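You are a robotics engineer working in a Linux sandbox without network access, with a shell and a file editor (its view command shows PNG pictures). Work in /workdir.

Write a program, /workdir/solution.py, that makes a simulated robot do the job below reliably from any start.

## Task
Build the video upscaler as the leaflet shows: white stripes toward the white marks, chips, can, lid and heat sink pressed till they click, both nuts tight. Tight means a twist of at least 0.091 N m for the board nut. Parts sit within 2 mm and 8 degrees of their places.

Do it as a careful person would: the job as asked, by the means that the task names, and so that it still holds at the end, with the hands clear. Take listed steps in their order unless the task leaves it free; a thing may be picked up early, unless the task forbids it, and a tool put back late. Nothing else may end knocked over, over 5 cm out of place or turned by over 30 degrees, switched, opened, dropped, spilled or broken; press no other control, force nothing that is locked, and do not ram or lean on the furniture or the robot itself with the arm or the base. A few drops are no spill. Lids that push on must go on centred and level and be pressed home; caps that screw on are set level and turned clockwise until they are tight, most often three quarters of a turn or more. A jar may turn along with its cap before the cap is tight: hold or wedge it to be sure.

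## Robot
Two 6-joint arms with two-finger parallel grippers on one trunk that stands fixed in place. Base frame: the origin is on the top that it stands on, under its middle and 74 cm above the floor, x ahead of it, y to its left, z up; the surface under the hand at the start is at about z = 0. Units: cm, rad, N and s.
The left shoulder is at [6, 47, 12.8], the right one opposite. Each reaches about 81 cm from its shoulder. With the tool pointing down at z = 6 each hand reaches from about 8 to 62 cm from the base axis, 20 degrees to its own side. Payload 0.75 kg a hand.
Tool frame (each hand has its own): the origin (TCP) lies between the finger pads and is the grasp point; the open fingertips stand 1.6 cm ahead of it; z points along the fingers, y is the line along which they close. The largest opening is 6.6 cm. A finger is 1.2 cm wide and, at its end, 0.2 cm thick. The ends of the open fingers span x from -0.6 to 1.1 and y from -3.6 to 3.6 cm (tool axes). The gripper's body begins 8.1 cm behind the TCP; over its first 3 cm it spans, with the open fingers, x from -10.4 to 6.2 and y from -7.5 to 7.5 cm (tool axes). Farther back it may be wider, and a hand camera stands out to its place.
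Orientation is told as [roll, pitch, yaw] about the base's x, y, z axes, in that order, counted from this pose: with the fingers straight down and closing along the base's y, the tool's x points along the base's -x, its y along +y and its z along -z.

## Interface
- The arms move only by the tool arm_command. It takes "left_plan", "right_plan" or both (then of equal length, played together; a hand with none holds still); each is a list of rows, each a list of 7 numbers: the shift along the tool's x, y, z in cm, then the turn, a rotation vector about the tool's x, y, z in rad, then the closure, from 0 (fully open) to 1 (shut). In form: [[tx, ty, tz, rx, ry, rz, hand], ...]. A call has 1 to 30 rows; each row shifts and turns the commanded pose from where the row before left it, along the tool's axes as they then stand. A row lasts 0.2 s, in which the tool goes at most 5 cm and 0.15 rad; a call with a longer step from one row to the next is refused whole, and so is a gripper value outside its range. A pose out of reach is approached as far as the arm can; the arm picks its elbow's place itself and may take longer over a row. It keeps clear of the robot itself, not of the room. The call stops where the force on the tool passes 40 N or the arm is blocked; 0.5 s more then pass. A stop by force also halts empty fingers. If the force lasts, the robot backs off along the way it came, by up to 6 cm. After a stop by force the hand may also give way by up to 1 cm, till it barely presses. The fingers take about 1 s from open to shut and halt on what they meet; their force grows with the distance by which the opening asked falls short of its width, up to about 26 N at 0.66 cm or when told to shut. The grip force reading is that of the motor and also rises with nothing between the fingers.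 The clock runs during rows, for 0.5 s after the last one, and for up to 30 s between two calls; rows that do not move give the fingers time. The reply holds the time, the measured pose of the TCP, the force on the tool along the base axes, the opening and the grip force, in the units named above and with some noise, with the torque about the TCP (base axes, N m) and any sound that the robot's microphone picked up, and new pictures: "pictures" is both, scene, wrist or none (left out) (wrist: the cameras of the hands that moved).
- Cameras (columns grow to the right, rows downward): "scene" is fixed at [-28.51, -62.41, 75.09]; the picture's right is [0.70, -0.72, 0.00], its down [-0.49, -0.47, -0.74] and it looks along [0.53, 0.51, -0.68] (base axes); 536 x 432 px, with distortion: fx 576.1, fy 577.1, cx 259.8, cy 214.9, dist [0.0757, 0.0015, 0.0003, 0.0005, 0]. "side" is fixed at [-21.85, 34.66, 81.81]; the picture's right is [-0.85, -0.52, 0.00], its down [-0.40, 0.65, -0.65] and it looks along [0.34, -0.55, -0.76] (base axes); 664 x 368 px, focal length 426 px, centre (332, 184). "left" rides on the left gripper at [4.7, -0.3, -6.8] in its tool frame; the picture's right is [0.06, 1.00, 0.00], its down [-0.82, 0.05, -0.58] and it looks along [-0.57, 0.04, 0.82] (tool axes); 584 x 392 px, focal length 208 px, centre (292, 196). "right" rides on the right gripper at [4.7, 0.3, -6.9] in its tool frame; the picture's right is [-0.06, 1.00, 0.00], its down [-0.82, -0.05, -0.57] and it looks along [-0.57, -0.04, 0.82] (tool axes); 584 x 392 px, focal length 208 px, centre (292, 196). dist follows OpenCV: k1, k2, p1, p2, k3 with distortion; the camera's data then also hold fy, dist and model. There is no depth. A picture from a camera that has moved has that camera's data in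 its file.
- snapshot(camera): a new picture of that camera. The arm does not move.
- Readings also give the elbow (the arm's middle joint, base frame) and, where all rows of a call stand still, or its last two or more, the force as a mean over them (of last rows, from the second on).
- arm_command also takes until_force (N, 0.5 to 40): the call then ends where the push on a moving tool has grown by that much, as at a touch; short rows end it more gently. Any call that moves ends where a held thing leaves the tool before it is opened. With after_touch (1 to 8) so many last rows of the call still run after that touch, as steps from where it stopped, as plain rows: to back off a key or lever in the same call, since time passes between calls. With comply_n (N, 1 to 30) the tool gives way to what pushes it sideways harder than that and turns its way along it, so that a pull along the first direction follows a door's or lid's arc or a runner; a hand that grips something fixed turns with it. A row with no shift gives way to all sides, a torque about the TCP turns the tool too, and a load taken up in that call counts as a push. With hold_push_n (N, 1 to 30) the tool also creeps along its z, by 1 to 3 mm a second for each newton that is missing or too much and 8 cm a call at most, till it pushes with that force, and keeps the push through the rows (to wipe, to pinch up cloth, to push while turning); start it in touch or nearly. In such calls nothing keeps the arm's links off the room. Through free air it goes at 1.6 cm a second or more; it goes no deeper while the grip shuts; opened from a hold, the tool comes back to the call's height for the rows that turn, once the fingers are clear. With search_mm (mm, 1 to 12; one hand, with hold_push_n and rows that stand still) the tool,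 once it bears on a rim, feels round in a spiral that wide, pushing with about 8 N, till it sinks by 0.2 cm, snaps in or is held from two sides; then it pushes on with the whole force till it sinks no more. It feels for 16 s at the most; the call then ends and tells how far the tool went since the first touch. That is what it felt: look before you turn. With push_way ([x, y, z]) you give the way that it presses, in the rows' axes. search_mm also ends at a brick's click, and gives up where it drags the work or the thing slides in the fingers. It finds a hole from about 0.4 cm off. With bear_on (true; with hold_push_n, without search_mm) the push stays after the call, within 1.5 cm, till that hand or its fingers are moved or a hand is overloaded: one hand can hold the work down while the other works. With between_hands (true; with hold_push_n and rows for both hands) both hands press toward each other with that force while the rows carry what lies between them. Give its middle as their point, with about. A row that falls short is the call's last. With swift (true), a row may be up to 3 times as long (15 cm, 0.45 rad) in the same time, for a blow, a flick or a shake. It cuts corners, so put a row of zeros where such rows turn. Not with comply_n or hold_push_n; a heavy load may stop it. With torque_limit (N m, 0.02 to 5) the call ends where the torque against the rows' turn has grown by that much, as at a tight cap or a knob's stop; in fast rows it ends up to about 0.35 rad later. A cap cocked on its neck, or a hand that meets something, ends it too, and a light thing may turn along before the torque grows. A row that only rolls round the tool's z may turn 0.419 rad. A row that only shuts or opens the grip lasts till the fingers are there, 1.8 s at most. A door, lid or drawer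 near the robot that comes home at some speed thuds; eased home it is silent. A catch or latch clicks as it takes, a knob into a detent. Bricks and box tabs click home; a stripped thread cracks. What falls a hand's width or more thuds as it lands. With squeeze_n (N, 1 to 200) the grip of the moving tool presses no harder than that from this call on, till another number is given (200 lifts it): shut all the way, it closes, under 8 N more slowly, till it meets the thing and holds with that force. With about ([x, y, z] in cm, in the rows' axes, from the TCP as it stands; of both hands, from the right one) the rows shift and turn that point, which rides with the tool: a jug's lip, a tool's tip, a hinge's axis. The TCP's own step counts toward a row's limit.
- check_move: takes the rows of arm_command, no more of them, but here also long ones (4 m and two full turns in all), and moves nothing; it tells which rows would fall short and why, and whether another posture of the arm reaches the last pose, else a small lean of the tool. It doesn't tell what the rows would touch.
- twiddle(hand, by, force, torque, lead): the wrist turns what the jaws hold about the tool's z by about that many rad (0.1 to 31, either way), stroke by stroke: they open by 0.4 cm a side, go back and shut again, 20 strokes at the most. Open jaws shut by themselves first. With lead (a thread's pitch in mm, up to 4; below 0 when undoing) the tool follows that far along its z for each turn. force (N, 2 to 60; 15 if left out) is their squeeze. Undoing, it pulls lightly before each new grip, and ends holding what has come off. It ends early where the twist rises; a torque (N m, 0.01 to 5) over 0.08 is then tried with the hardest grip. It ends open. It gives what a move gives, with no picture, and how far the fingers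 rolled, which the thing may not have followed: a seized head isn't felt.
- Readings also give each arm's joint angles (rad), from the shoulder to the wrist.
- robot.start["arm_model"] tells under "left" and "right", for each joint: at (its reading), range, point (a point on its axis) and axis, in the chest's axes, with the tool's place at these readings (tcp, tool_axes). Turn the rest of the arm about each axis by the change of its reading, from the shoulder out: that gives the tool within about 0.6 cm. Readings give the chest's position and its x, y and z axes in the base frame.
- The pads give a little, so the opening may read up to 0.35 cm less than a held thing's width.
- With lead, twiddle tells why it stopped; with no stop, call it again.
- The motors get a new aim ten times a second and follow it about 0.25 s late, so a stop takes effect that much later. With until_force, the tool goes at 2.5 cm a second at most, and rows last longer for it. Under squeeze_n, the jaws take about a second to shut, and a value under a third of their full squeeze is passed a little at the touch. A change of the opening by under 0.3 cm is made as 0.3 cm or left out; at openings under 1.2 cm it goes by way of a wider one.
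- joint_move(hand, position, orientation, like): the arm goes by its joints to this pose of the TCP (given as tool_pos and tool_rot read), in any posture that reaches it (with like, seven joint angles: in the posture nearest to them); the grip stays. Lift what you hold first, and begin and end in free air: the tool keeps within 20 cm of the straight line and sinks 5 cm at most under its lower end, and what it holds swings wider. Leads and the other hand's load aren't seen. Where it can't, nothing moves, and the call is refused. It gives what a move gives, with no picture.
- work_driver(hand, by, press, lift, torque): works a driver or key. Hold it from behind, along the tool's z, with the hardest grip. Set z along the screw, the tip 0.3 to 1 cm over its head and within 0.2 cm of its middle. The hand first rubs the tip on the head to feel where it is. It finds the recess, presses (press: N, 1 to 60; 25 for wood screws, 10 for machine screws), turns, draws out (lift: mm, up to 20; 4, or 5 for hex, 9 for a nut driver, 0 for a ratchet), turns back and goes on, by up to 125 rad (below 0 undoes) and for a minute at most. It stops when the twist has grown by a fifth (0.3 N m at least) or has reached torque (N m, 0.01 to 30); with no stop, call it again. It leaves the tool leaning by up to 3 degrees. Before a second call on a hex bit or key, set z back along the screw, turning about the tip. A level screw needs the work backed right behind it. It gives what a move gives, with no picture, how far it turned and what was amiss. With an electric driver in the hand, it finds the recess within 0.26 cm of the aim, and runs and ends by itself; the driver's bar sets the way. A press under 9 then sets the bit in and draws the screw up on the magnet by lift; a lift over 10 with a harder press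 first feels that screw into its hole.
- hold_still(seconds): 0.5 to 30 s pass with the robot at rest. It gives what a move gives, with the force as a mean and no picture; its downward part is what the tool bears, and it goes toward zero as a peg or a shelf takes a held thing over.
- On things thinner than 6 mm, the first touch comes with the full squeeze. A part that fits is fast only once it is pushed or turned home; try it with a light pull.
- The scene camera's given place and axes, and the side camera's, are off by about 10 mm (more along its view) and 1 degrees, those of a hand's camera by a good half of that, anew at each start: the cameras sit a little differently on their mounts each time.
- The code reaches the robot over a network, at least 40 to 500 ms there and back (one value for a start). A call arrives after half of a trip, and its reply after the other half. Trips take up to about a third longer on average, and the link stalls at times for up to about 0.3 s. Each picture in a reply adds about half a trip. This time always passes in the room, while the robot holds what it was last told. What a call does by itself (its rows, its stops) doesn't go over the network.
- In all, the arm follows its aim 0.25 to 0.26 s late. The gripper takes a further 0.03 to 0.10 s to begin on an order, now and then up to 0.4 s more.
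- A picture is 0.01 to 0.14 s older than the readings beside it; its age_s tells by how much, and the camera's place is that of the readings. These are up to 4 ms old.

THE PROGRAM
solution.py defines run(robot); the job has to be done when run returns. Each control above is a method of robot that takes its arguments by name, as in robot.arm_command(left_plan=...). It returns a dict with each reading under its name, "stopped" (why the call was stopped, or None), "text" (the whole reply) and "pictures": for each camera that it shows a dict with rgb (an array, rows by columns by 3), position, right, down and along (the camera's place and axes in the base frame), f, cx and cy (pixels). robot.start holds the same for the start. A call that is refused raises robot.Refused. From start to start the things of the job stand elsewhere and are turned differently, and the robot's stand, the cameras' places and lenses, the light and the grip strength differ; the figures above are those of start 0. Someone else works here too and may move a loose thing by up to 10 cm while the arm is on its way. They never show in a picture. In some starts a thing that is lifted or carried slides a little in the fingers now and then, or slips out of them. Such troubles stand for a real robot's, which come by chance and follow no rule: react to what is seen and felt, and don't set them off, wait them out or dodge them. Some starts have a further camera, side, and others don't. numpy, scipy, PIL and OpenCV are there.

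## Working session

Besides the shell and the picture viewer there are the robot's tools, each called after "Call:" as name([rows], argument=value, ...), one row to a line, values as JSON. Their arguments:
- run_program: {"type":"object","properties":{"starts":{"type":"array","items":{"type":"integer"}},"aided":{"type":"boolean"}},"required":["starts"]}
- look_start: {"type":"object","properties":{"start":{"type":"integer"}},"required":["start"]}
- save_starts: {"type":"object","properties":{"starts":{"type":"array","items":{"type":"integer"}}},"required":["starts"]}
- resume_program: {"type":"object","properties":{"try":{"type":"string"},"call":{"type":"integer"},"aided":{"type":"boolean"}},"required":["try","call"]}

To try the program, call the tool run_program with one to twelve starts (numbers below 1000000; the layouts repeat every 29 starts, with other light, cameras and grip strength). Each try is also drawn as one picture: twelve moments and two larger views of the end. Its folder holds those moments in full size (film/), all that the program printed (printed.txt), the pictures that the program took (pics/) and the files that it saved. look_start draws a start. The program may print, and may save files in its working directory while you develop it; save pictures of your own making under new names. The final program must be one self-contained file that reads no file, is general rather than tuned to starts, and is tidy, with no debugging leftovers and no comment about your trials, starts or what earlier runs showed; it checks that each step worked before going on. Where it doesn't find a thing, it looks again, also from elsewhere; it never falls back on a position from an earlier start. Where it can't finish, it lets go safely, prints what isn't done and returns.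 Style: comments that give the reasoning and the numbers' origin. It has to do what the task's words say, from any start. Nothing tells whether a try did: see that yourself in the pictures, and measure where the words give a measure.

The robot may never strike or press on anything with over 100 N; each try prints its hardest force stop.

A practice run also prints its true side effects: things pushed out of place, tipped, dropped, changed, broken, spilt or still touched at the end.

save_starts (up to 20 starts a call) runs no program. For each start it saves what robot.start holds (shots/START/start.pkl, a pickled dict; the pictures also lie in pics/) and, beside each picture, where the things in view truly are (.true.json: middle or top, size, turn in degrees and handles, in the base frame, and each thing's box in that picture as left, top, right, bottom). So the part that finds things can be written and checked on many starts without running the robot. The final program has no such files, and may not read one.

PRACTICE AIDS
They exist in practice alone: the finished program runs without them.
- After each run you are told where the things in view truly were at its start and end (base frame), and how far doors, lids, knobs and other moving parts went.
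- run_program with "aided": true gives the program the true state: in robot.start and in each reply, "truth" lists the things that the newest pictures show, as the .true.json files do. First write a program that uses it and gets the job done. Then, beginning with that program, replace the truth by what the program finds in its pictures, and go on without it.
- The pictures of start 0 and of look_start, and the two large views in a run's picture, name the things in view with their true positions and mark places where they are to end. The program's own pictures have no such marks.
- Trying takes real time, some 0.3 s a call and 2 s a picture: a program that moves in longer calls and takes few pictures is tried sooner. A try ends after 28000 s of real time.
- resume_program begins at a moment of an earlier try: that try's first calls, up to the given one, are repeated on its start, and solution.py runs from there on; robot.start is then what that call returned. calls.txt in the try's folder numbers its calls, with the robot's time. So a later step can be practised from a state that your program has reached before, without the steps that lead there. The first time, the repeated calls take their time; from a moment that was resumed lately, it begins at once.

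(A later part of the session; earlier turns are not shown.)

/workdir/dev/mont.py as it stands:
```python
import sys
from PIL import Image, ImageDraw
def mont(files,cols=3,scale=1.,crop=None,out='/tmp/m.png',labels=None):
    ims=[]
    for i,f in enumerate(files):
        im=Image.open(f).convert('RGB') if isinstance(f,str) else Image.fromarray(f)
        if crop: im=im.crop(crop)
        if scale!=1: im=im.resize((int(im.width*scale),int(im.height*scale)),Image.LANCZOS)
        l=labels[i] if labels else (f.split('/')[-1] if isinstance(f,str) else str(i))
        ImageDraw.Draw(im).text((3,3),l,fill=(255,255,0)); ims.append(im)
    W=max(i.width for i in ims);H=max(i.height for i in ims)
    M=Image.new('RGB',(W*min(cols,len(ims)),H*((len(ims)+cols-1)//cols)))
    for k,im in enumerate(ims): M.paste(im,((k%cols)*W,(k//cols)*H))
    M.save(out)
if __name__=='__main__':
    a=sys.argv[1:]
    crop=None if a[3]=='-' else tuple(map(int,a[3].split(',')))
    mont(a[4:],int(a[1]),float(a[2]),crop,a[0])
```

View /tmp/m.png

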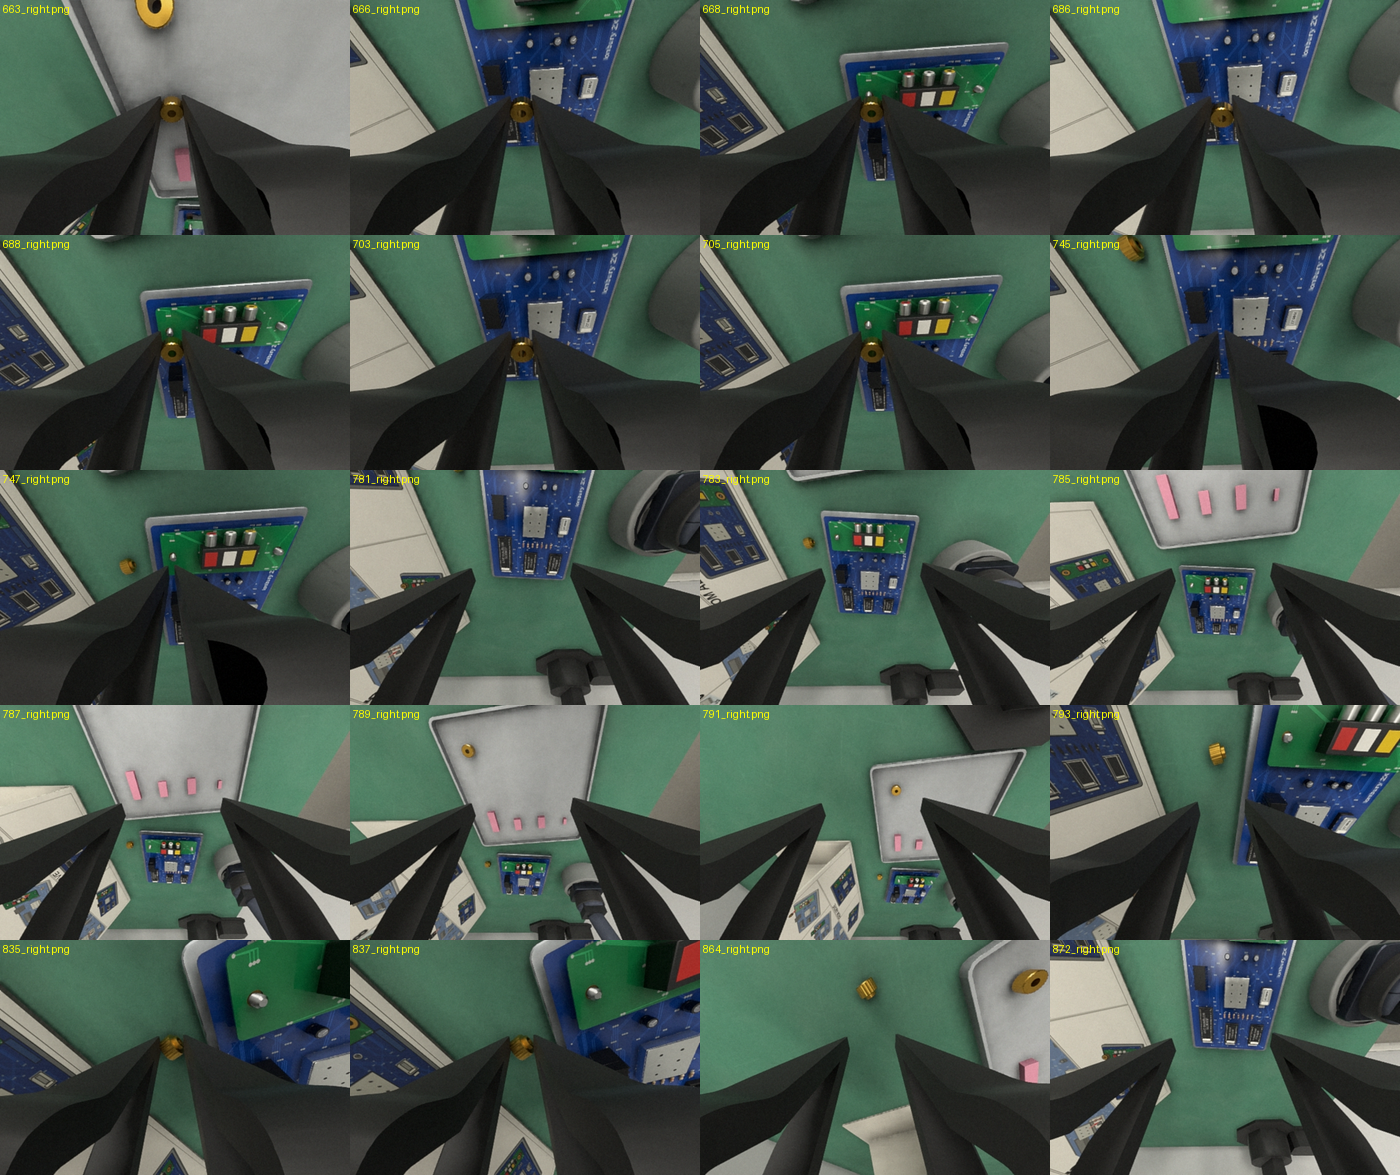

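```bash
cd /workdir; P=runs/057_start323/pics; python dev/mont.py /tmp/m.png 4 3.5 235,135,335,235 $P/663_right.png $P/666_right.png $P/668_right.png $P/686_right.png $P/688_right.png $P/703_right.png $P/705_right.png $P/747_right.png; cat dev/quiet.py; cat dev/rp.py | head -60; ls -t dev/*.py | head -20; sed -n 885,960p solution.py
```

```text
import builtins
_out=open('dbg.txt','w')
def print(*a,**k): builtins.print(*a,**k,file=_out,flush=True)
# replay of a final run's pictures
import sys,json,pickle,glob,os
import numpy as np
from PIL import Image
src=''.join(open(f).read() for f in sorted(glob.glob('src/[a-e]_*.py')))
exec(src)
np.set_printoptions(precision=3,suppress=True,linewidth=200)
class R: Refused=KeyError
def campose(j):
    m=np.eye(4);m[:3,:3]=Rotation.from_matrix(np.array([j['right'],j['down'],j['along']]).T).as_matrix();m[:3,3]=j['position'];return m
class Rep:
    def __init__(s,run,start):
        s.run=run;r=R();r.start=pickle.load(open(f'shots/{start}/start.pkl','rb'))
        s.b=Builder(r);s.arm=s.b.arm
        s.m0=inverse(read_pose(r.start,'right'))@campose(json.load(open(f'runs/{run}/pics/000_right.json')))
        s.ns=sorted(int(os.path.basename(f).split('_')[0]) for f in glob.glob(f'runs/{run}/pics/*_right.png'))[1:]
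        s.q={};q=np.array([.5,.3,1,0,1.8,-1.])
        q=s.arm.chain.solve(hand_at(18,-25,18,AHEAD),s.arm.q)
        for n in s.ns:
            j=json.load(open(f'runs/{run}/pics/{n:03d}_right.json'))
            q=s.arm.chain.solve(campose(j)@inverse(s.m0),q);s.q[n]=q
        LENS[:]=j['f'],j['cx']-.5,j['cy']-.5
    def view(s,n,gap):
        s.arm.q=s.q[n];s.arm.gap=gap
        rgb=np.array(Image.open(f'runs/{s.run}/pics/{n:03d}_right.png').convert('RGB'))
        return View(rgb,s.arm.camera,behind_fingers(s.arm,rgb.shape))
    def survey(s):
        arm=s.arm;v=s.view(s.ns[0],6.61)
        board,pads,pixels=search_board(v.rgb,v.camera,(17,1),12)
        sights,pictures=[(arm.q,pads,pixels)],[v.rgb]
        for n in s.ns[1:7]:
            v=s.view(n,6.61);pictures.append(v.rgb)
            _,pads,pixels=fit_board(v.rgb,v.camera,board,[1,1,1,.05,.05,.05])
            if len(pads)<20:_,pads,pixels=search_board(v.rgb,v.camera,board[:2,3],3)
            if len(pads)>=14:sights.append((arm.q,pads,pixels))
            board,miss=calibrate(arm,sights,board)
        print('survey',len(sights),miss,square_fingers(arm,pictures),arm.offsets,to_twist(inverse(MOUNT)@arm.mount))
        s.b.board=board
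    def board(s,v):
        B=s.b.board;flat=level(*B[:2,3],BOARD_TOP,yaw_of(B))
        B,pads,_=fit_board(v.rgb,v.camera,flat,ON_BENCH)
        if len(pads)<7:
            B,pads,_=search_board(v.rgb,v.camera,flat[:2,3],8);B,pads,_=fit_board(v.rgb,v.camera,level(*B[:2,3],BOARD_TOP,yaw_of(B)),ON_BENCH)
        s.b.board=B;return B,len(pads)
    def chip(s,step,ns,guess,hovers,feels):
        kind=step.kind;part=guess;views=[];poses=[]
        for n in ns[:2]:
            views.append(s.view(n,kind.width+SPARE));l,part=recognise(kind,views[-1],part,1.8);poses.append(part)
        shift=cross_sights(views,poses);print('shift',shift)
        l,part=recognise(kind,views[-1],shifted(part,shift/2),.3)
        v=s.view(ns[2],1.49);arm=s.arm
        middle=inverse(part)@arm.tool@inverse(over(np.eye(4),0))
        now,_=fit_part(kind,v,part@level(0,middle[1,3],0,yaw_of(middle)),IN_HAND)
        grip=inverse(arm.tool)@now
        print('closing',to_twist(inverse(part)@now),'held',to_twist(inverse(part)@over(part,-kind.depth)@grip),fit_part.ex)
        print(' free',to_twist(inverse(now)@fit_part(kind,v,now,[.3,.3,.3,0,.2,.003])[0]),fit_part.ex)
        for n in hovers:
            v=s.view(n,1.49);B,k=s.board(v)
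            P=fit_part(kind,v,arm.tool@grip,SLIDING)[0];print(n,k,to_twist(B),'slid',to_twist(inverse(arm.tool@grip)@P)[2],fit_part.ex);grip=inverse(arm.tool)@P
            print('   free',to_twist(inverse(P)@fit_part(kind,v,P,[.3,.3,.3,0,.2,.003])[0]),fit_part.ex)
dev/final_057.py
dev/ext.py
dev/land.py
dev/can3.py
dev/can2.py
dev/can1.py
dev/c288.py
dev/seat.py
dev/res276.py
dev/depth.py
dev/rp.py
dev/final_050.py
dev/res271.py
dev/w7.py
dev/final_048.py
dev/res228.py
dev/final_042.py
dev/w6.py
dev/w5.py
dev/w4.py
                jac.append((change - (columns * weight) @ (solver @ change)).ravel())
            # After the blur only about one pixel in 16 is independent of its neighbours.
            jac, pull = np.array(jac) / (4 * noise), (miss * weight).ravel() / (4 * noise)
            hold = 1 / spread[free] ** 2
            v[free] += np.linalg.solve(jac @ jac.T + np.diag(hold), jac @ pull - hold * v[free])
            # Glints and shadow edges fit no region, and count less from now on.
            weight = (1 + np.mean(miss ** 2, axis=1, keepdims=True) / (2.5 * noise) ** 2) ** -0.5
    return guess @ from_twist(v), shades[len(kind.regions) - 1].mean()


# ----------------------------------------------------------------------------------------- job
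@dataclass
class Step:
    """A part's place: its top's middle in the board's frame when it is home (cm)."""
    kind: Kind
    place: tuple
    rim: float  # how much higher it stands where it has missed its seat and rests on top
    entered: float  # below this height it has found its seat

    @property
    def seat(self):
        return level(*self.place)


# In the leaflet's order. The places are measured in pictures of the board, the heights felt with
# the fingers. A nut stands on its stud until it is turned.
STEPS = [Step(LONG_CHIP, (-5.0, 4.0, 0.8), 0.44, 0.33),
         Step(FRAME_CHIP, (-6.2, 0.0, 0.8), 0.44, 0.33),
         Step(FRAME_CHIP, (-6.2, -4.0, 0.8), 0.44, 0.33),
         Step(CAN, (-0.4, -4.2, 1.0), 0.32, 0.24),
         Step(LID, (-0.2, -0.2, 0.8), 0.74, 0.4),
         Step(SINK, (1.4, 4.2, 2.6), 1.51, 0.5),
         Step(OUTPUT, (6.8, 0.0, 2.3), 0.73, 0.2),
         Step(NUT, (6.8, 4.4, 2.16), 0.61, 0.72),
         Step(NUT, (6.8, -4.4, 2.16), 0.61, 0.72)]
DETENT = 0.14  # cm above home, where a part that has entered rests until it is pressed
TRAY_FLOOR = 0.4  # cm above the bench
CLEAR = 4.7  # cm above the bench; the fitted heat sink, the tallest thing, ends at 4.0
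SPARE = 1.6  # cm by which the fingers open wider than a part
# How far a fit may go in each part of the twist.
FLAT = [0.3, 0.3, 0, 0, 0, 0.1]  # a part that lies on a known floor
ON_BENCH = [0.5, 0.5, 0.05, 0.003, 0.003, 0.05]  # the board is known to lie level
IN_HAND = [0.3, 0.05, 0, 0, 0, 0.003]  # between the fingers, it is free only along them
SLIDING = [0, 0, 0.3, 0, 0, 0]  # once carried, it can only have slid down
AHEAD = np.pi / 2  # the hand's yaw with its camera toward the right shoulder
STROKE = 2.4  # rad; the wrist has room for half of it either way at both studs
PITCH = 0.1  # cm; a nut sinks 0.6 cm in six turns
TIGHT = 0.091  # N m, from the task
SPARE_PLACE = (31, -38)  # where a stray part is laid down: beyond the tray, beside the leaflet
# Places to look from. Each set covers the bench between the trunk, the leaflet and the shoulder.
SIGHTS = [(17, 2), (14, -7), (13, -15), (13, -22), (13, -29), (24, -35)]
MORE_SIGHTS = [(20, -28), (12, -26), (5, -24), (5, -17), (12, -18), (20, -19), (18, -9), (16, 7)]


def over(part, height, back=0.0):
    """The hand over a part with its fingertips at that height, and drawn back along the part."""
    return part @ hand_at(-back, 0, height, np.pi)


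def way_over(tool, target, clear):
    """Poses that lead up, across and down, the fingertips at least `clear` above the bench."""
    far = apart(target, tool) > 1
    start, end = (shifted(p, (0, 0, max(0, far * (clear + TIP) - p[2, 3]))) for p in (tool, target))
    # The arm holds back within 15 cm of the trunk's axis, so the way bends round it.
    radii = np.minimum([np.linalg.norm(p[:2, 3]) for p in (start, end)], 15)
    way = []
    for share in np.linspace(0, 1, int(apart(end, start) / 2.5) + 2):
        point = moved(start, gap_between(end, start) * share)
        point[:2, 3] *= max(1, np.interp(share, (0, 1), radii) / np.linalg.norm(point[:2, 3]))
        way.append(point)
    return way + [target]


def in_the_open(part):
    """Not on the leaflet, whose drawings look like the parts, nor at or behind the trunk."""
    x, y = part[:2, 3]
```

View /tmp/m.png

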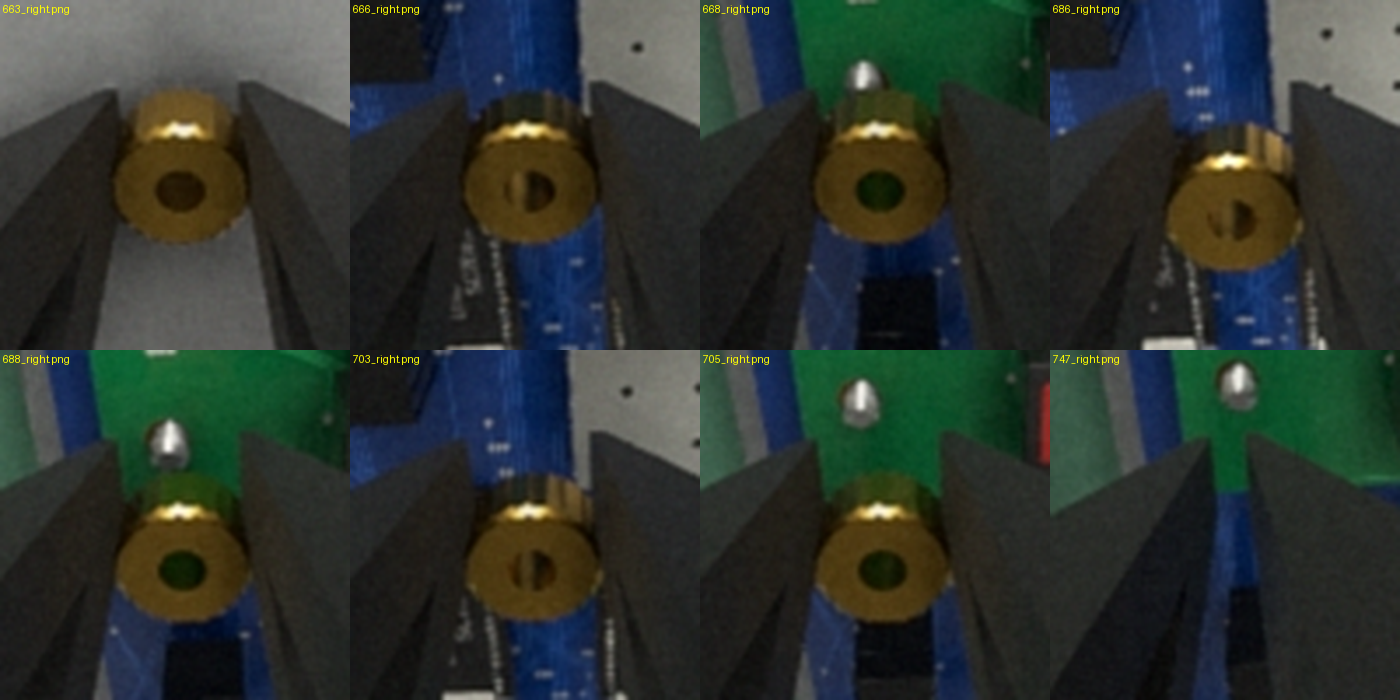

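```bash
cd /workdir; cat dev/res276.py; cat dev/res271.py; sed -n '/^class Builder/,/def candidates/p' src/e_job.py; sed -n '/def insert/,$p' src/e_job.py
```

```text
# ---- dev: takes up 050_start276 with the chip askew on its socket
def run(robot):
    import pickle
    np.set_printoptions(precision=3,suppress=True,linewidth=200)
    b=Builder(robot);arm=b.arm
    def truth():
        arm.look();print('TRUTH',[(u['name'][:6],u['centre'],u['yaw'],u['tilt']) for u in arm.reply.get('truth',[]) if u['name'][:4] in('fram','upsc')])
    try:
        arm.grip(OPENING);truth();arm.rise(3);arm.reset_aim();b.go(hand_at(18,-20,14,AHEAD));b.persist(b.survey,3)
        b.done=STEPS[:2];b.slid[:2]=2.7,-4;b.homes=[0.03,0.05];b.scans=b.scan(SIGHTS)
        step=STEPS[2];TAG[0]=step.kind.name;print('==',TAG[0]);b.taken,b.seated=level(7.6,-15.4,1.55,-1.64),True
        b.grasp=over(b.taken,-0.42)
        b.persist(lambda:b.fit(step),8);b.done.append(step)
        b.go(hand_at(15,2,13,AHEAD));arm.grip(OPENING);truth()
    except Exception:
        import traceback;print(traceback.format_exc())
    pickle.dump((LOG,b.board,None,arm.offsets,arm.mount),open('log.pkl','wb'))
    print('END',arm.reply['time_s'])

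# ---- dev: takes up 048_start271 after the lid has been moved
def run(robot):
    import pickle
    np.set_printoptions(precision=3,suppress=True,linewidth=200)
    b=Builder(robot);arm=b.arm
    def truth():
        arm.look();print('TRUTH',[(u['name'][:6],u['centre'],u['yaw'],u['tilt']) for u in arm.reply.get('truth',[]) if u['name'][:4] in('shie','heat','chip')])
    try:
        arm.grip(OPENING);truth();arm.rise(3);arm.reset_aim();b.go(hand_at(18,-20,14,AHEAD));b.persist(b.survey,3)
        b.done=STEPS[:4];b.slid[0]=2.4
        for step in STEPS[4:6]:
            TAG[0]=step.kind.name;print('==',TAG[0]);b.taken,b.seated=None,False
            b.persist(lambda:b.fit(step),3);b.done.append(step)
            b.go(hand_at(13,-20,13,AHEAD));truth()
    except Exception:
        import traceback;print(traceback.format_exc())
    pickle.dump((LOG,b.board,None,arm.offsets,arm.mount),open('log.pkl','wb'))
    print('END',arm.reply['time_s'])
class Builder:
    def __init__(self, robot):
        self.robot, self.arm = robot, Arm(robot, "right")
        # The last two come from a fit that breaks down on a picture.
        self.faults = (Trouble, robot.Refused, ValueError, cv2.error)
        self.board = None
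        self.slid = np.zeros(3)  # how far the board has been slid
        self.done = []
        self.scans = []  # the bench as it was before the present part was taken
        self.taken = None  # where they show that part; None as long as it lies ready
        self.close_views = []  # of that part and what lies around it
        self.held = None  # the kind of part in the fingers
        self.grasp = None  # where the hand can lay that part down again
        self.seated = False  # the present part may be in its seat
        self.perch = None  # how far above home it was felt, if it rests on top of its seat
        self.fetches = 0  # how often the fingers have groped for it
        self.homes = []  # the heights read at the parts that have clicked home
        self.idle = [0.03] * 3  # the wrist's friction, N m; read anew whenever a nut runs free

    def go(self, target, clear=CLEAR):
        # Friction leaves the hand up to 1 cm off; with more, it goes again from a fresh aim.
        for slack in (1.1, 2.5):
            if self.arm.travel(*way_over(self.arm.tool, target, clear), slack=slack):
                return
            if self.arm.reply["stopped"]:
                raise Trouble(self.arm.reply["stopped"])
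        raise Trouble("the hand does not get where it should")

    # ---- the board

    def make_room(self):
        """Takes the left hand away where it starts over the work, and the right one there."""
        left = Arm(self.robot, "left")
        if left.tool[1, 3] < 30:
            left.play(left.rows(left.chain.forward(left.q + [0, -0.3, 0.2, 0, 0, 0])))
            left.travel(hand_at(26, 42, 26, 0))
        self.go(hand_at(18, -25, 18, AHEAD))
        self.arm.reset_aim()

    def find_board(self):
        """Looks for the board from one place after another. A false pose matches few pads."""
        for x, y in ((17, 1), (17, 7), (17, -6), (21, 3), (12, 7), (15, -12)):
            self.go(hand_at(x, y, 13, AHEAD))
            view = self.arm.look()
            board, pads, pixels = search_board(view.rgb, view.camera, (x, y), 12)
            print('find_board',len(pads),to_twist(board)) #DBG
            if len(pads) >= 14:
                self.board = level(*board[:2, 3], BOARD_TOP, yaw_of(board))
                return view, board, pads, pixels
        raise Trouble("the board is not to be seen")

    def survey(self):
        """Finds the board and, with its pads as marks, how the arm and its camera really stand."""
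        arm = self.arm
        arm.offsets, arm.mount, arm.closure = np.zeros(6), MOUNT, 0.0
        view, board, pads, pixels = self.find_board()
        sights, pictures = [(arm.q, pads, pixels)], [view.rgb]
        x, y = max(board[0, 3], 16), min(board[1, 3], 4)  # clear of the trunk and within reach
        # Different heights, turns and leans tell the joints' offsets from the camera's.
        for dx, dy, z, yaw, lean in ((0, 0, 7, 0, 0), (-2, -4, 6, 0.5, 0.25),
                                     (4, -4, 7, -0.5, -0.25), (4, -8, 12, 0, 0.35),
                                     (-2, -9, 6, -0.3, 0), (3, -1, 9, 0.7, -0.3)):
            arm.travel(hand_at(x + dx, y + dy, z, AHEAD + yaw, lean))
            view = arm.look()
            pictures.append(view.rgb)
            _, pads, pixels = fit_board(view.rgb, view.camera, board, [1, 1, 1, 0.05, 0.05, 0.05])
            if len(pads) < 20:
                _, pads, pixels = search_board(view.rgb, view.camera, board[:2, 3], 3)
            if len(pads) >= 14:
                sights.append((arm.q, pads, pixels))
            board, miss = calibrate(arm, sights, board)
        found = square_fingers(arm, pictures)
        print('survey',len(sights),round(miss,2),round(found,2),arm.offsets,to_twist(inverse(MOUNT)@arm.mount),to_twist(board)) #DBG
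        # A sound fit misses by about 0.2 px and finds two thirds of the fingers' outline.
        if len(sights) < 5 or miss > 0.5 or found < 0.3:
            raise Trouble("the pictures of the board do not agree")
        self.board = board

    def approach(self, where, clear=CLEAR):
        """Goes to a pose in the board's frame and measures the board from there.

        What the readings are off by in this posture then cancels. Returns the view.
        """
        # Once fitted, the output board hides the pads around it, so the middle ones must serve.
        sight = over(level(0, where[1, 3] / 2, 0), 4.5) if len(self.done) > 6 else where
        for _ in range(3):
            flat = level(*self.board[:2, 3], BOARD_TOP, yaw_of(self.board))
            self.go(flat @ sight, clear)
            view = self.arm.look()
            board, pads, _ = fit_board(view.rgb, view.camera, flat, ON_BENCH)
            print('  board',len(pads),to_twist(inverse(flat)@board)) #DBG
            if len(pads) >= 7:
                self.board = board
                if sight is not where:
                    self.go(board @ where, clear)
                    view = self.arm.look()
                return view
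            self.find_board()  # it has been moved
            if apart(self.board, flat) > 2 and self.cramped(np.zeros(3)) > 2.2:
                raise Trouble("the board has been moved out of easy reach")
        raise Trouble("the board is not to be seen from close by")

    def scan(self, places, height=13):
        """Views from above some places, with the fingers wide open so that they hide little."""
        self.arm.closure, views = 0.0, []
        for x, y in places:
            self.go(hand_at(x, y, height, AHEAD))
            views.append(self.arm.look())
        return views

    def cramped(self, shifts):
        """By how many cm the seats left would be out of easy reach, were the board shifted."""
        seats = carry(self.board, [step.place for step in STEPS[len(self.done):]])
        seats = (seats + shifts[..., None, :])[..., :2]
        # Beyond 55 cm from the shoulder the elbow is nearly straight; the gripper needs 9 cm
        # from the trunk's axis, and 3.5 more allow for the joints' offsets.
        far = np.linalg.norm(seats - self.arm.chain.points[0, :2], axis=-1).max(axis=-1) - 55
        near = 12.5 - np.linalg.norm(seats, axis=-1).min(axis=-1)
        return np.maximum(far, 0) + np.maximum(near, 0)

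    def covered(self, views, shifts):
        """How many square cm of other things the board would run into, were it shifted."""
        middle, yaw, step = self.board[:2, 3], yaw_of(self.board), 0.5
        grid = bench_grid(middle, 24, 0, step)
        # The board's base is 19.6 by 13.6 cm; it is given 0.7 cm more all round.
        free = bare_bench(views, grid) | (draw([(slab(10.6, 7.6), 1)], 24, step, yaw) > 0)
        cells = correlate([np.float32(~free)], [draw([(slab(10.5, 7.5), 1)], 14, step, yaw)])
        i, j = (np.clip(np.round(shifts[..., k] / step).astype(int), -20, 20) + 20 for k in (0, 1))
        return cells[j, i] * step ** 2

    def bring_board_near(self):
        """Where seats are out of easy reach, slides the board as little as will do.

        The limits of easy reach leave 2.2 cm in hand, so a board once slid is not slid for less.
        """
        shifts = bench_grid((0, 0), 10, 0, 0.5).reshape(-1, 3)
        for _ in range(2):
            if self.cramped(np.zeros(3)) < (2.2 if self.slid.any() else 1.2):
                return
            views = self.scan(SIGHTS[2::-1])
            cost = (self.cramped(shifts) + 0.1 * np.linalg.norm(shifts, axis=1)
                    + 0.2 * self.covered(views, shifts))
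            shift = shifts[cost.argmin()]
            print('cramped',self.cramped(np.zeros(3)),self.cramped(shift),self.covered(views,shift),shift) #DBG
            if np.linalg.norm(shift) < 1:
                return
            self.slide_board(shift)

    def slide_board(self, shift):
        """Slides the board by the header, or by the jack block once that stands over it."""
        arm = self.arm
        width, top = (OUTPUT.width, 2.3) if len(self.done) > 6 else (2.6, 0.8)
        handle = level(6.8, 0, top)
        arm.closure = 1 - (width + SPARE) / OPENING
        self.approach(over(handle, 2.0))
        before, grasp = self.board, over(self.board @ handle, -0.45)
        arm.travel(shifted(grasp, (0, 0, 1.5)), pace=1)
        arm.descend(grasp, 0, 0.6)
        arm.grip(0)
        print('slide gap',arm.gap) #DBG
        if abs(arm.gap - width) < 0.4:
            goal = shifted(arm.tool, shift)
            arm.travel(goal, pace=0.4)
            for _ in range(2):  # the board's friction holds the soft arm back
                print('  slide lag',gap_between(goal, arm.tool)[:3],arm.force) #DBG
                arm.nudge(np.clip(gap_between(goal, arm.tool), -0.8, 0.8) * [1, 1, 0, 0, 0, 0])
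        arm.let_go(width + SPARE, 2)
        self.find_board()
        self.slid[:2] += (self.board - before)[:2, 3]

    # ---- the parts

    def on_board(self, points):
        return np.all(np.abs(carry(inverse(self.board), points)[..., :2]) < (9.8, 6.8), axis=-1)

    def candidates(self, kind, views):
    def insert(self, step, grip):
        """Carries a part to its seat and lowers it till it has entered.

        If it lands on the rim, it is measured and lowered again, then a little to each side.
        """
        arm, kind = self.arm, step.kind
        # A lid that is let go after a push can latch before it is down, so it gets none here.
        end = step.entered - 0.06 if kind is LID else -0.1
        for dx, dy in ((0, 0), (0, 0), (0, 0.06), (0, -0.06), (0.08, 0), (-0.08, 0)):
            hover = step.seat @ level(0, 0, step.rim + 1.5) @ inverse(grip)
            view = self.approach(hover, CLEAR + kind.tall - kind.depth)
            self.check_grip(kind)
            before=grip #DBG
            grip = inverse(arm.tool) @ fit_part(kind, view, arm.tool @ grip, SLIDING)[0]
            print('  in hand',to_twist(inverse(before)@grip)[2:3],round(fit_part.ex,2),arm.gap,'SLID'*int(abs((before-grip)[2,3])>.07)) #DBG
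            goal = self.board @ step.seat @ level(dx, dy, 0) @ inverse(grip)
            self.seated = True  # should it slip out from here on
            height = arm.descend(goal, end, step.rim + 0.15)
            self.check_grip(kind)
            # A nut that has caught its stud by the edge stands no higher, but falls when let go.
            centred = kind is not NUT or apart(arm.tool @ grip, self.board @ step.seat) < 0.12
            if not centred: print('  OFF',apart(arm.tool @ grip, self.board @ step.seat)) #DBG
            if height < step.entered and centred:
                self.held = None
                return
            arm.rise(0.8)
        raise Trouble("the %s does not enter its seat" % kind.name)

    def feel(self, step):
        """Rests the shut fingertips on the part below them. Returns how far above home it is."""
        arm = self.arm
        arm.grip(0)
        home = over(self.board @ step.seat, 0)
        arm.travel(shifted(home, (0, 0, 1.5)), pace=0.5)
        height = arm.descend(home, -0.35, step.entered + 0.3) - np.mean(self.homes or [0])
        print('  feel',round(height,2)) #DBG
        # An empty seat lies lower: the highest, a nut's bare stud, by 0.26 cm.
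        if not -0.17 < height < step.entered + 0.03:
            self.seated, self.perch = False, height if height > 0 else None
            raise Trouble("the %s is not in its seat" % step.kind.name)
        return height

    def press(self, step, clicked):
        """Presses a part home with the shut fingertips, till it clicks.

        One that has `clicked` on its way in is pressed too: the fingers may have lifted it again.
        """
        arm, clicks = self.arm, self.arm.clicks
        part = self.see_at_seat(step, DETENT)
        height = self.feel(step)
        # Tilted, with one end on the rim, a part feels no higher than on its detent. But it is
        # seen beside its place, while one that has entered is seen within 0.07 cm of it.
        print('  beside',part is not None and round(apart(part, self.board @ step.seat),2)) #DBG
        if not clicked and part is not None and apart(part, self.board @ step.seat) > 0.15:
            self.seated, self.perch = False, max(height, DETENT)
            raise Trouble("the %s lies askew on its seat" % step.kind.name)
        s='' #DBG
        # Push fits take up to 25 N, and the robot stops at 40 N.
        for _ in range(14):
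            if arm.clicks > clicks or arm.force[2] > 33 or not arm.push(3):
                break
            s+=' (%d %d %d|%.0f)'%(*np.round(-gap_between(over(self.board@step.seat,0),arm.tool)[:3]*100),arm.force[2]) #DBG
        height = arm.tool[2, 3] - over(self.board @ step.seat, 0)[2, 3]
        print('  press',s[-100:],round(height,2),arm.force,arm.clicks-clicks) #DBG
        if arm.clicks > clicks:
            self.homes.append(height)
            arm.push(3)  # follows it all the way down
        arm.let_go(0, 2.5)
        # A click may go unheard; a part that lies level with its seat under 33 N is home too.
        if arm.clicks == clicks and not clicked and height - np.mean(self.homes or [0]) > 0.07:
            raise Trouble("the %s does not click" % step.kind.name)

    def stroke(self, end, twists):
        """Turns the held nut till the wrist reads `end`, and notes the twists that it bears.

        A fast turn ends where the torque rises. From there the hand creeps, and the twist is read
        at rest, less the wrist's friction; it is taken a third beyond what is asked.
        """
        arm, creeps = self.arm, 0
        while arm.q[5] < end - 0.1 and creeps < 6 and surely_borne(twists) < 1.35 * TIGHT:
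            if creeps == 0 and arm.roll(end - arm.q[5], 0.2, torque_limit=0.07):
                self.idle.append(arm.torque)
                twists.clear()
                break
            arm.roll(0.12, 0.12)
            twists.append(arm.twist() - np.median(self.idle))
            print('  creep',len(self.idle),round(end-arm.q[5],2),round(twists[-1],3),round(np.median(self.idle),3),arm.gap) #DBG
            creeps += 1
            if creeps > 1 and max(twists[-2:]) < TIGHT / 2:  # the rise was a false one
                break

    def turn_nut(self, step):
        """Screws the held nut down stroke by stroke. Returns the twist that it surely took."""
        arm, twists = self.arm, []
        end, height = arm.q[5] + STROKE / 2, arm.tool[2, 3]
        lowest = over(self.board @ step.seat, -NUT.depth)[2, 3]
        s='' #DBG
        for _ in range(26):  # six turns take 16 strokes
            self.check_grip(NUT)
            self.stroke(end, twists)
            if surely_borne(twists) > 1.2 * TIGHT or len(twists) > 5:
                break
            arm.ease()
            s+=' %.0f|'%arm.force[2] #DBG
            arm.grip(NUT.width + 0.8)
            arm.roll(end - STROKE - arm.q[5], 0.4)
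            height = max(lowest, height - PITCH * STROKE / (2 * np.pi))
            s+='%d'%(100*(arm.tool[2,3]-height)) #DBG
            if abs(arm.tool[2, 3] - height) > 0.15:  # the hand follows the nut down
                arm.push(2 * np.sign(arm.tool[2, 3] - height))
            arm.grip(0)
        print('  strokes',s) #DBG
        print('  nut',_,arm.tool[:3,3],round(arm.tool[2,3]-lowest,2)) #DBG
        # Fingertips that rub on the output board, 0.4 cm lower, would add to the twist.
        return surely_borne(twists) * (arm.tool[2, 3] > lowest - 0.3)

    def feel_and_leave(self, step):
        self.approach(over(step.seat, 2.0))
        height = self.feel(step)
        self.arm.let_go(0, 1.5)
        return height

    def retake_nut(self, step, height):
        """Takes hold of a nut on its stud, from just above it."""
        arm = self.arm
        arm.grip(NUT.width + SPARE)
        arm.descend(over(self.board @ step.seat, height - NUT.depth), 0.1, 0.9)
        arm.grip(0)

    def tighten(self, step):
        """Turns the held nut till it is both down on the output board and tight.

        The twist is read to about a twentieth, which is the least margin that will do.
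        """
        arm = self.arm
        for margin in (1.2, 1.1, 1.05):
            twist = self.turn_nut(step)
            arm.grip(NUT.width + 1)
            arm.rise(3.5)
            arm.reset_aim()
            height = self.feel_and_leave(step)
            print('  nut height',round(height,2),round(twist,3)) #DBG
            if height < 0.2 and twist > margin * TIGHT:
                return
            self.retake_nut(step, height)
        raise Trouble("the nut is not tight: it took %.3f N m" % twist)

    def fit(self, step):
        """Does one step of the leaflet, or takes it up where its last try left the part."""
        arm, kind = self.arm, step.kind
        clicks = arm.clicks
        if not self.seated:
            grip = self.pick(kind, self.locate(step))
            clicks = arm.clicks
            self.insert(step, grip)
            if kind is not NUT:
                arm.let_go(kind.width + SPARE, kind.depth + 1.8)
        elif kind is NUT:
            self.retake_nut(step, self.feel_and_leave(step))
        elif kind is OUTPUT:
            self.feel_and_leave(step)
        if kind is NUT:
            self.tighten(step)
        elif kind is not OUTPUT:
            self.press(step, arm.clicks > clicks)

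    def persist(self, action, tries):
        """Runs an action till it works; in between, it lays down what it holds."""
        for attempt in range(tries):
            try:
                if attempt:
                    self.back_off()
                return action()
            except self.faults as trouble:
                print("Trouble:", trouble)
                self.arm.look();print('  TRUTH',self.arm.reply['time_s'],[(u['name'][:6],u['centre'],u['yaw'],u['tilt']) for u in self.arm.reply.get('truth',[]) if u['name']==TAG[0] or 'upsc' in u['name']]) #DBG
        raise Trouble("%d tries have failed" % tries)

    def build(self):
        self.make_room()
        TAG[0]='survey' #DBG
        self.persist(self.survey, 3)
        for step in STEPS:
            TAG[0]=step.kind.name;print('==',step.kind.name,self.arm.reply['time_s']) #DBG
            self.taken, self.seated, self.fetches = None, False, 0
            self.persist(lambda: self.fit(step), 8)
            self.done.append(step)
        TAG[0]='end' #DBG
        if np.linalg.norm(self.slid) > 3:  # nothing may end over 5 cm out of its place
            self.persist(lambda: self.slide_board(-self.slid), 3)
        self.go(hand_at(17, -3, 14, AHEAD));self.arm.grip(OPENING);self.arm.look() #DBG

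    def withdraw(self):
        """Leaves the hand empty and well clear of the work."""
        if self.held or self.arm.tool[2, 3] < CLEAR + TIP:
            self.back_off()
        self.go(hand_at(18, -25, 18, AHEAD))


def run(robot):
    np.set_printoptions(precision=3,suppress=True,linewidth=200) #DBG
    builder = Builder(robot)
    for action in (builder.build, builder.withdraw):
        try:
            action()
        except builder.faults as trouble:
            print("Stopped:", trouble)
        except Exception: import traceback;print(traceback.format_exc()) #DBG
    left = [step.kind.name for step in STEPS[len(builder.done):]]
    print("Not done: " + ", ".join(left) if left else "All parts are fitted.")
    import pickle;pickle.dump((LOG,builder.board,None,builder.arm.offsets,builder.arm.mount),open('log.pkl','wb')) #DBG
    print('END',builder.arm.reply['time_s']) #DBG
```

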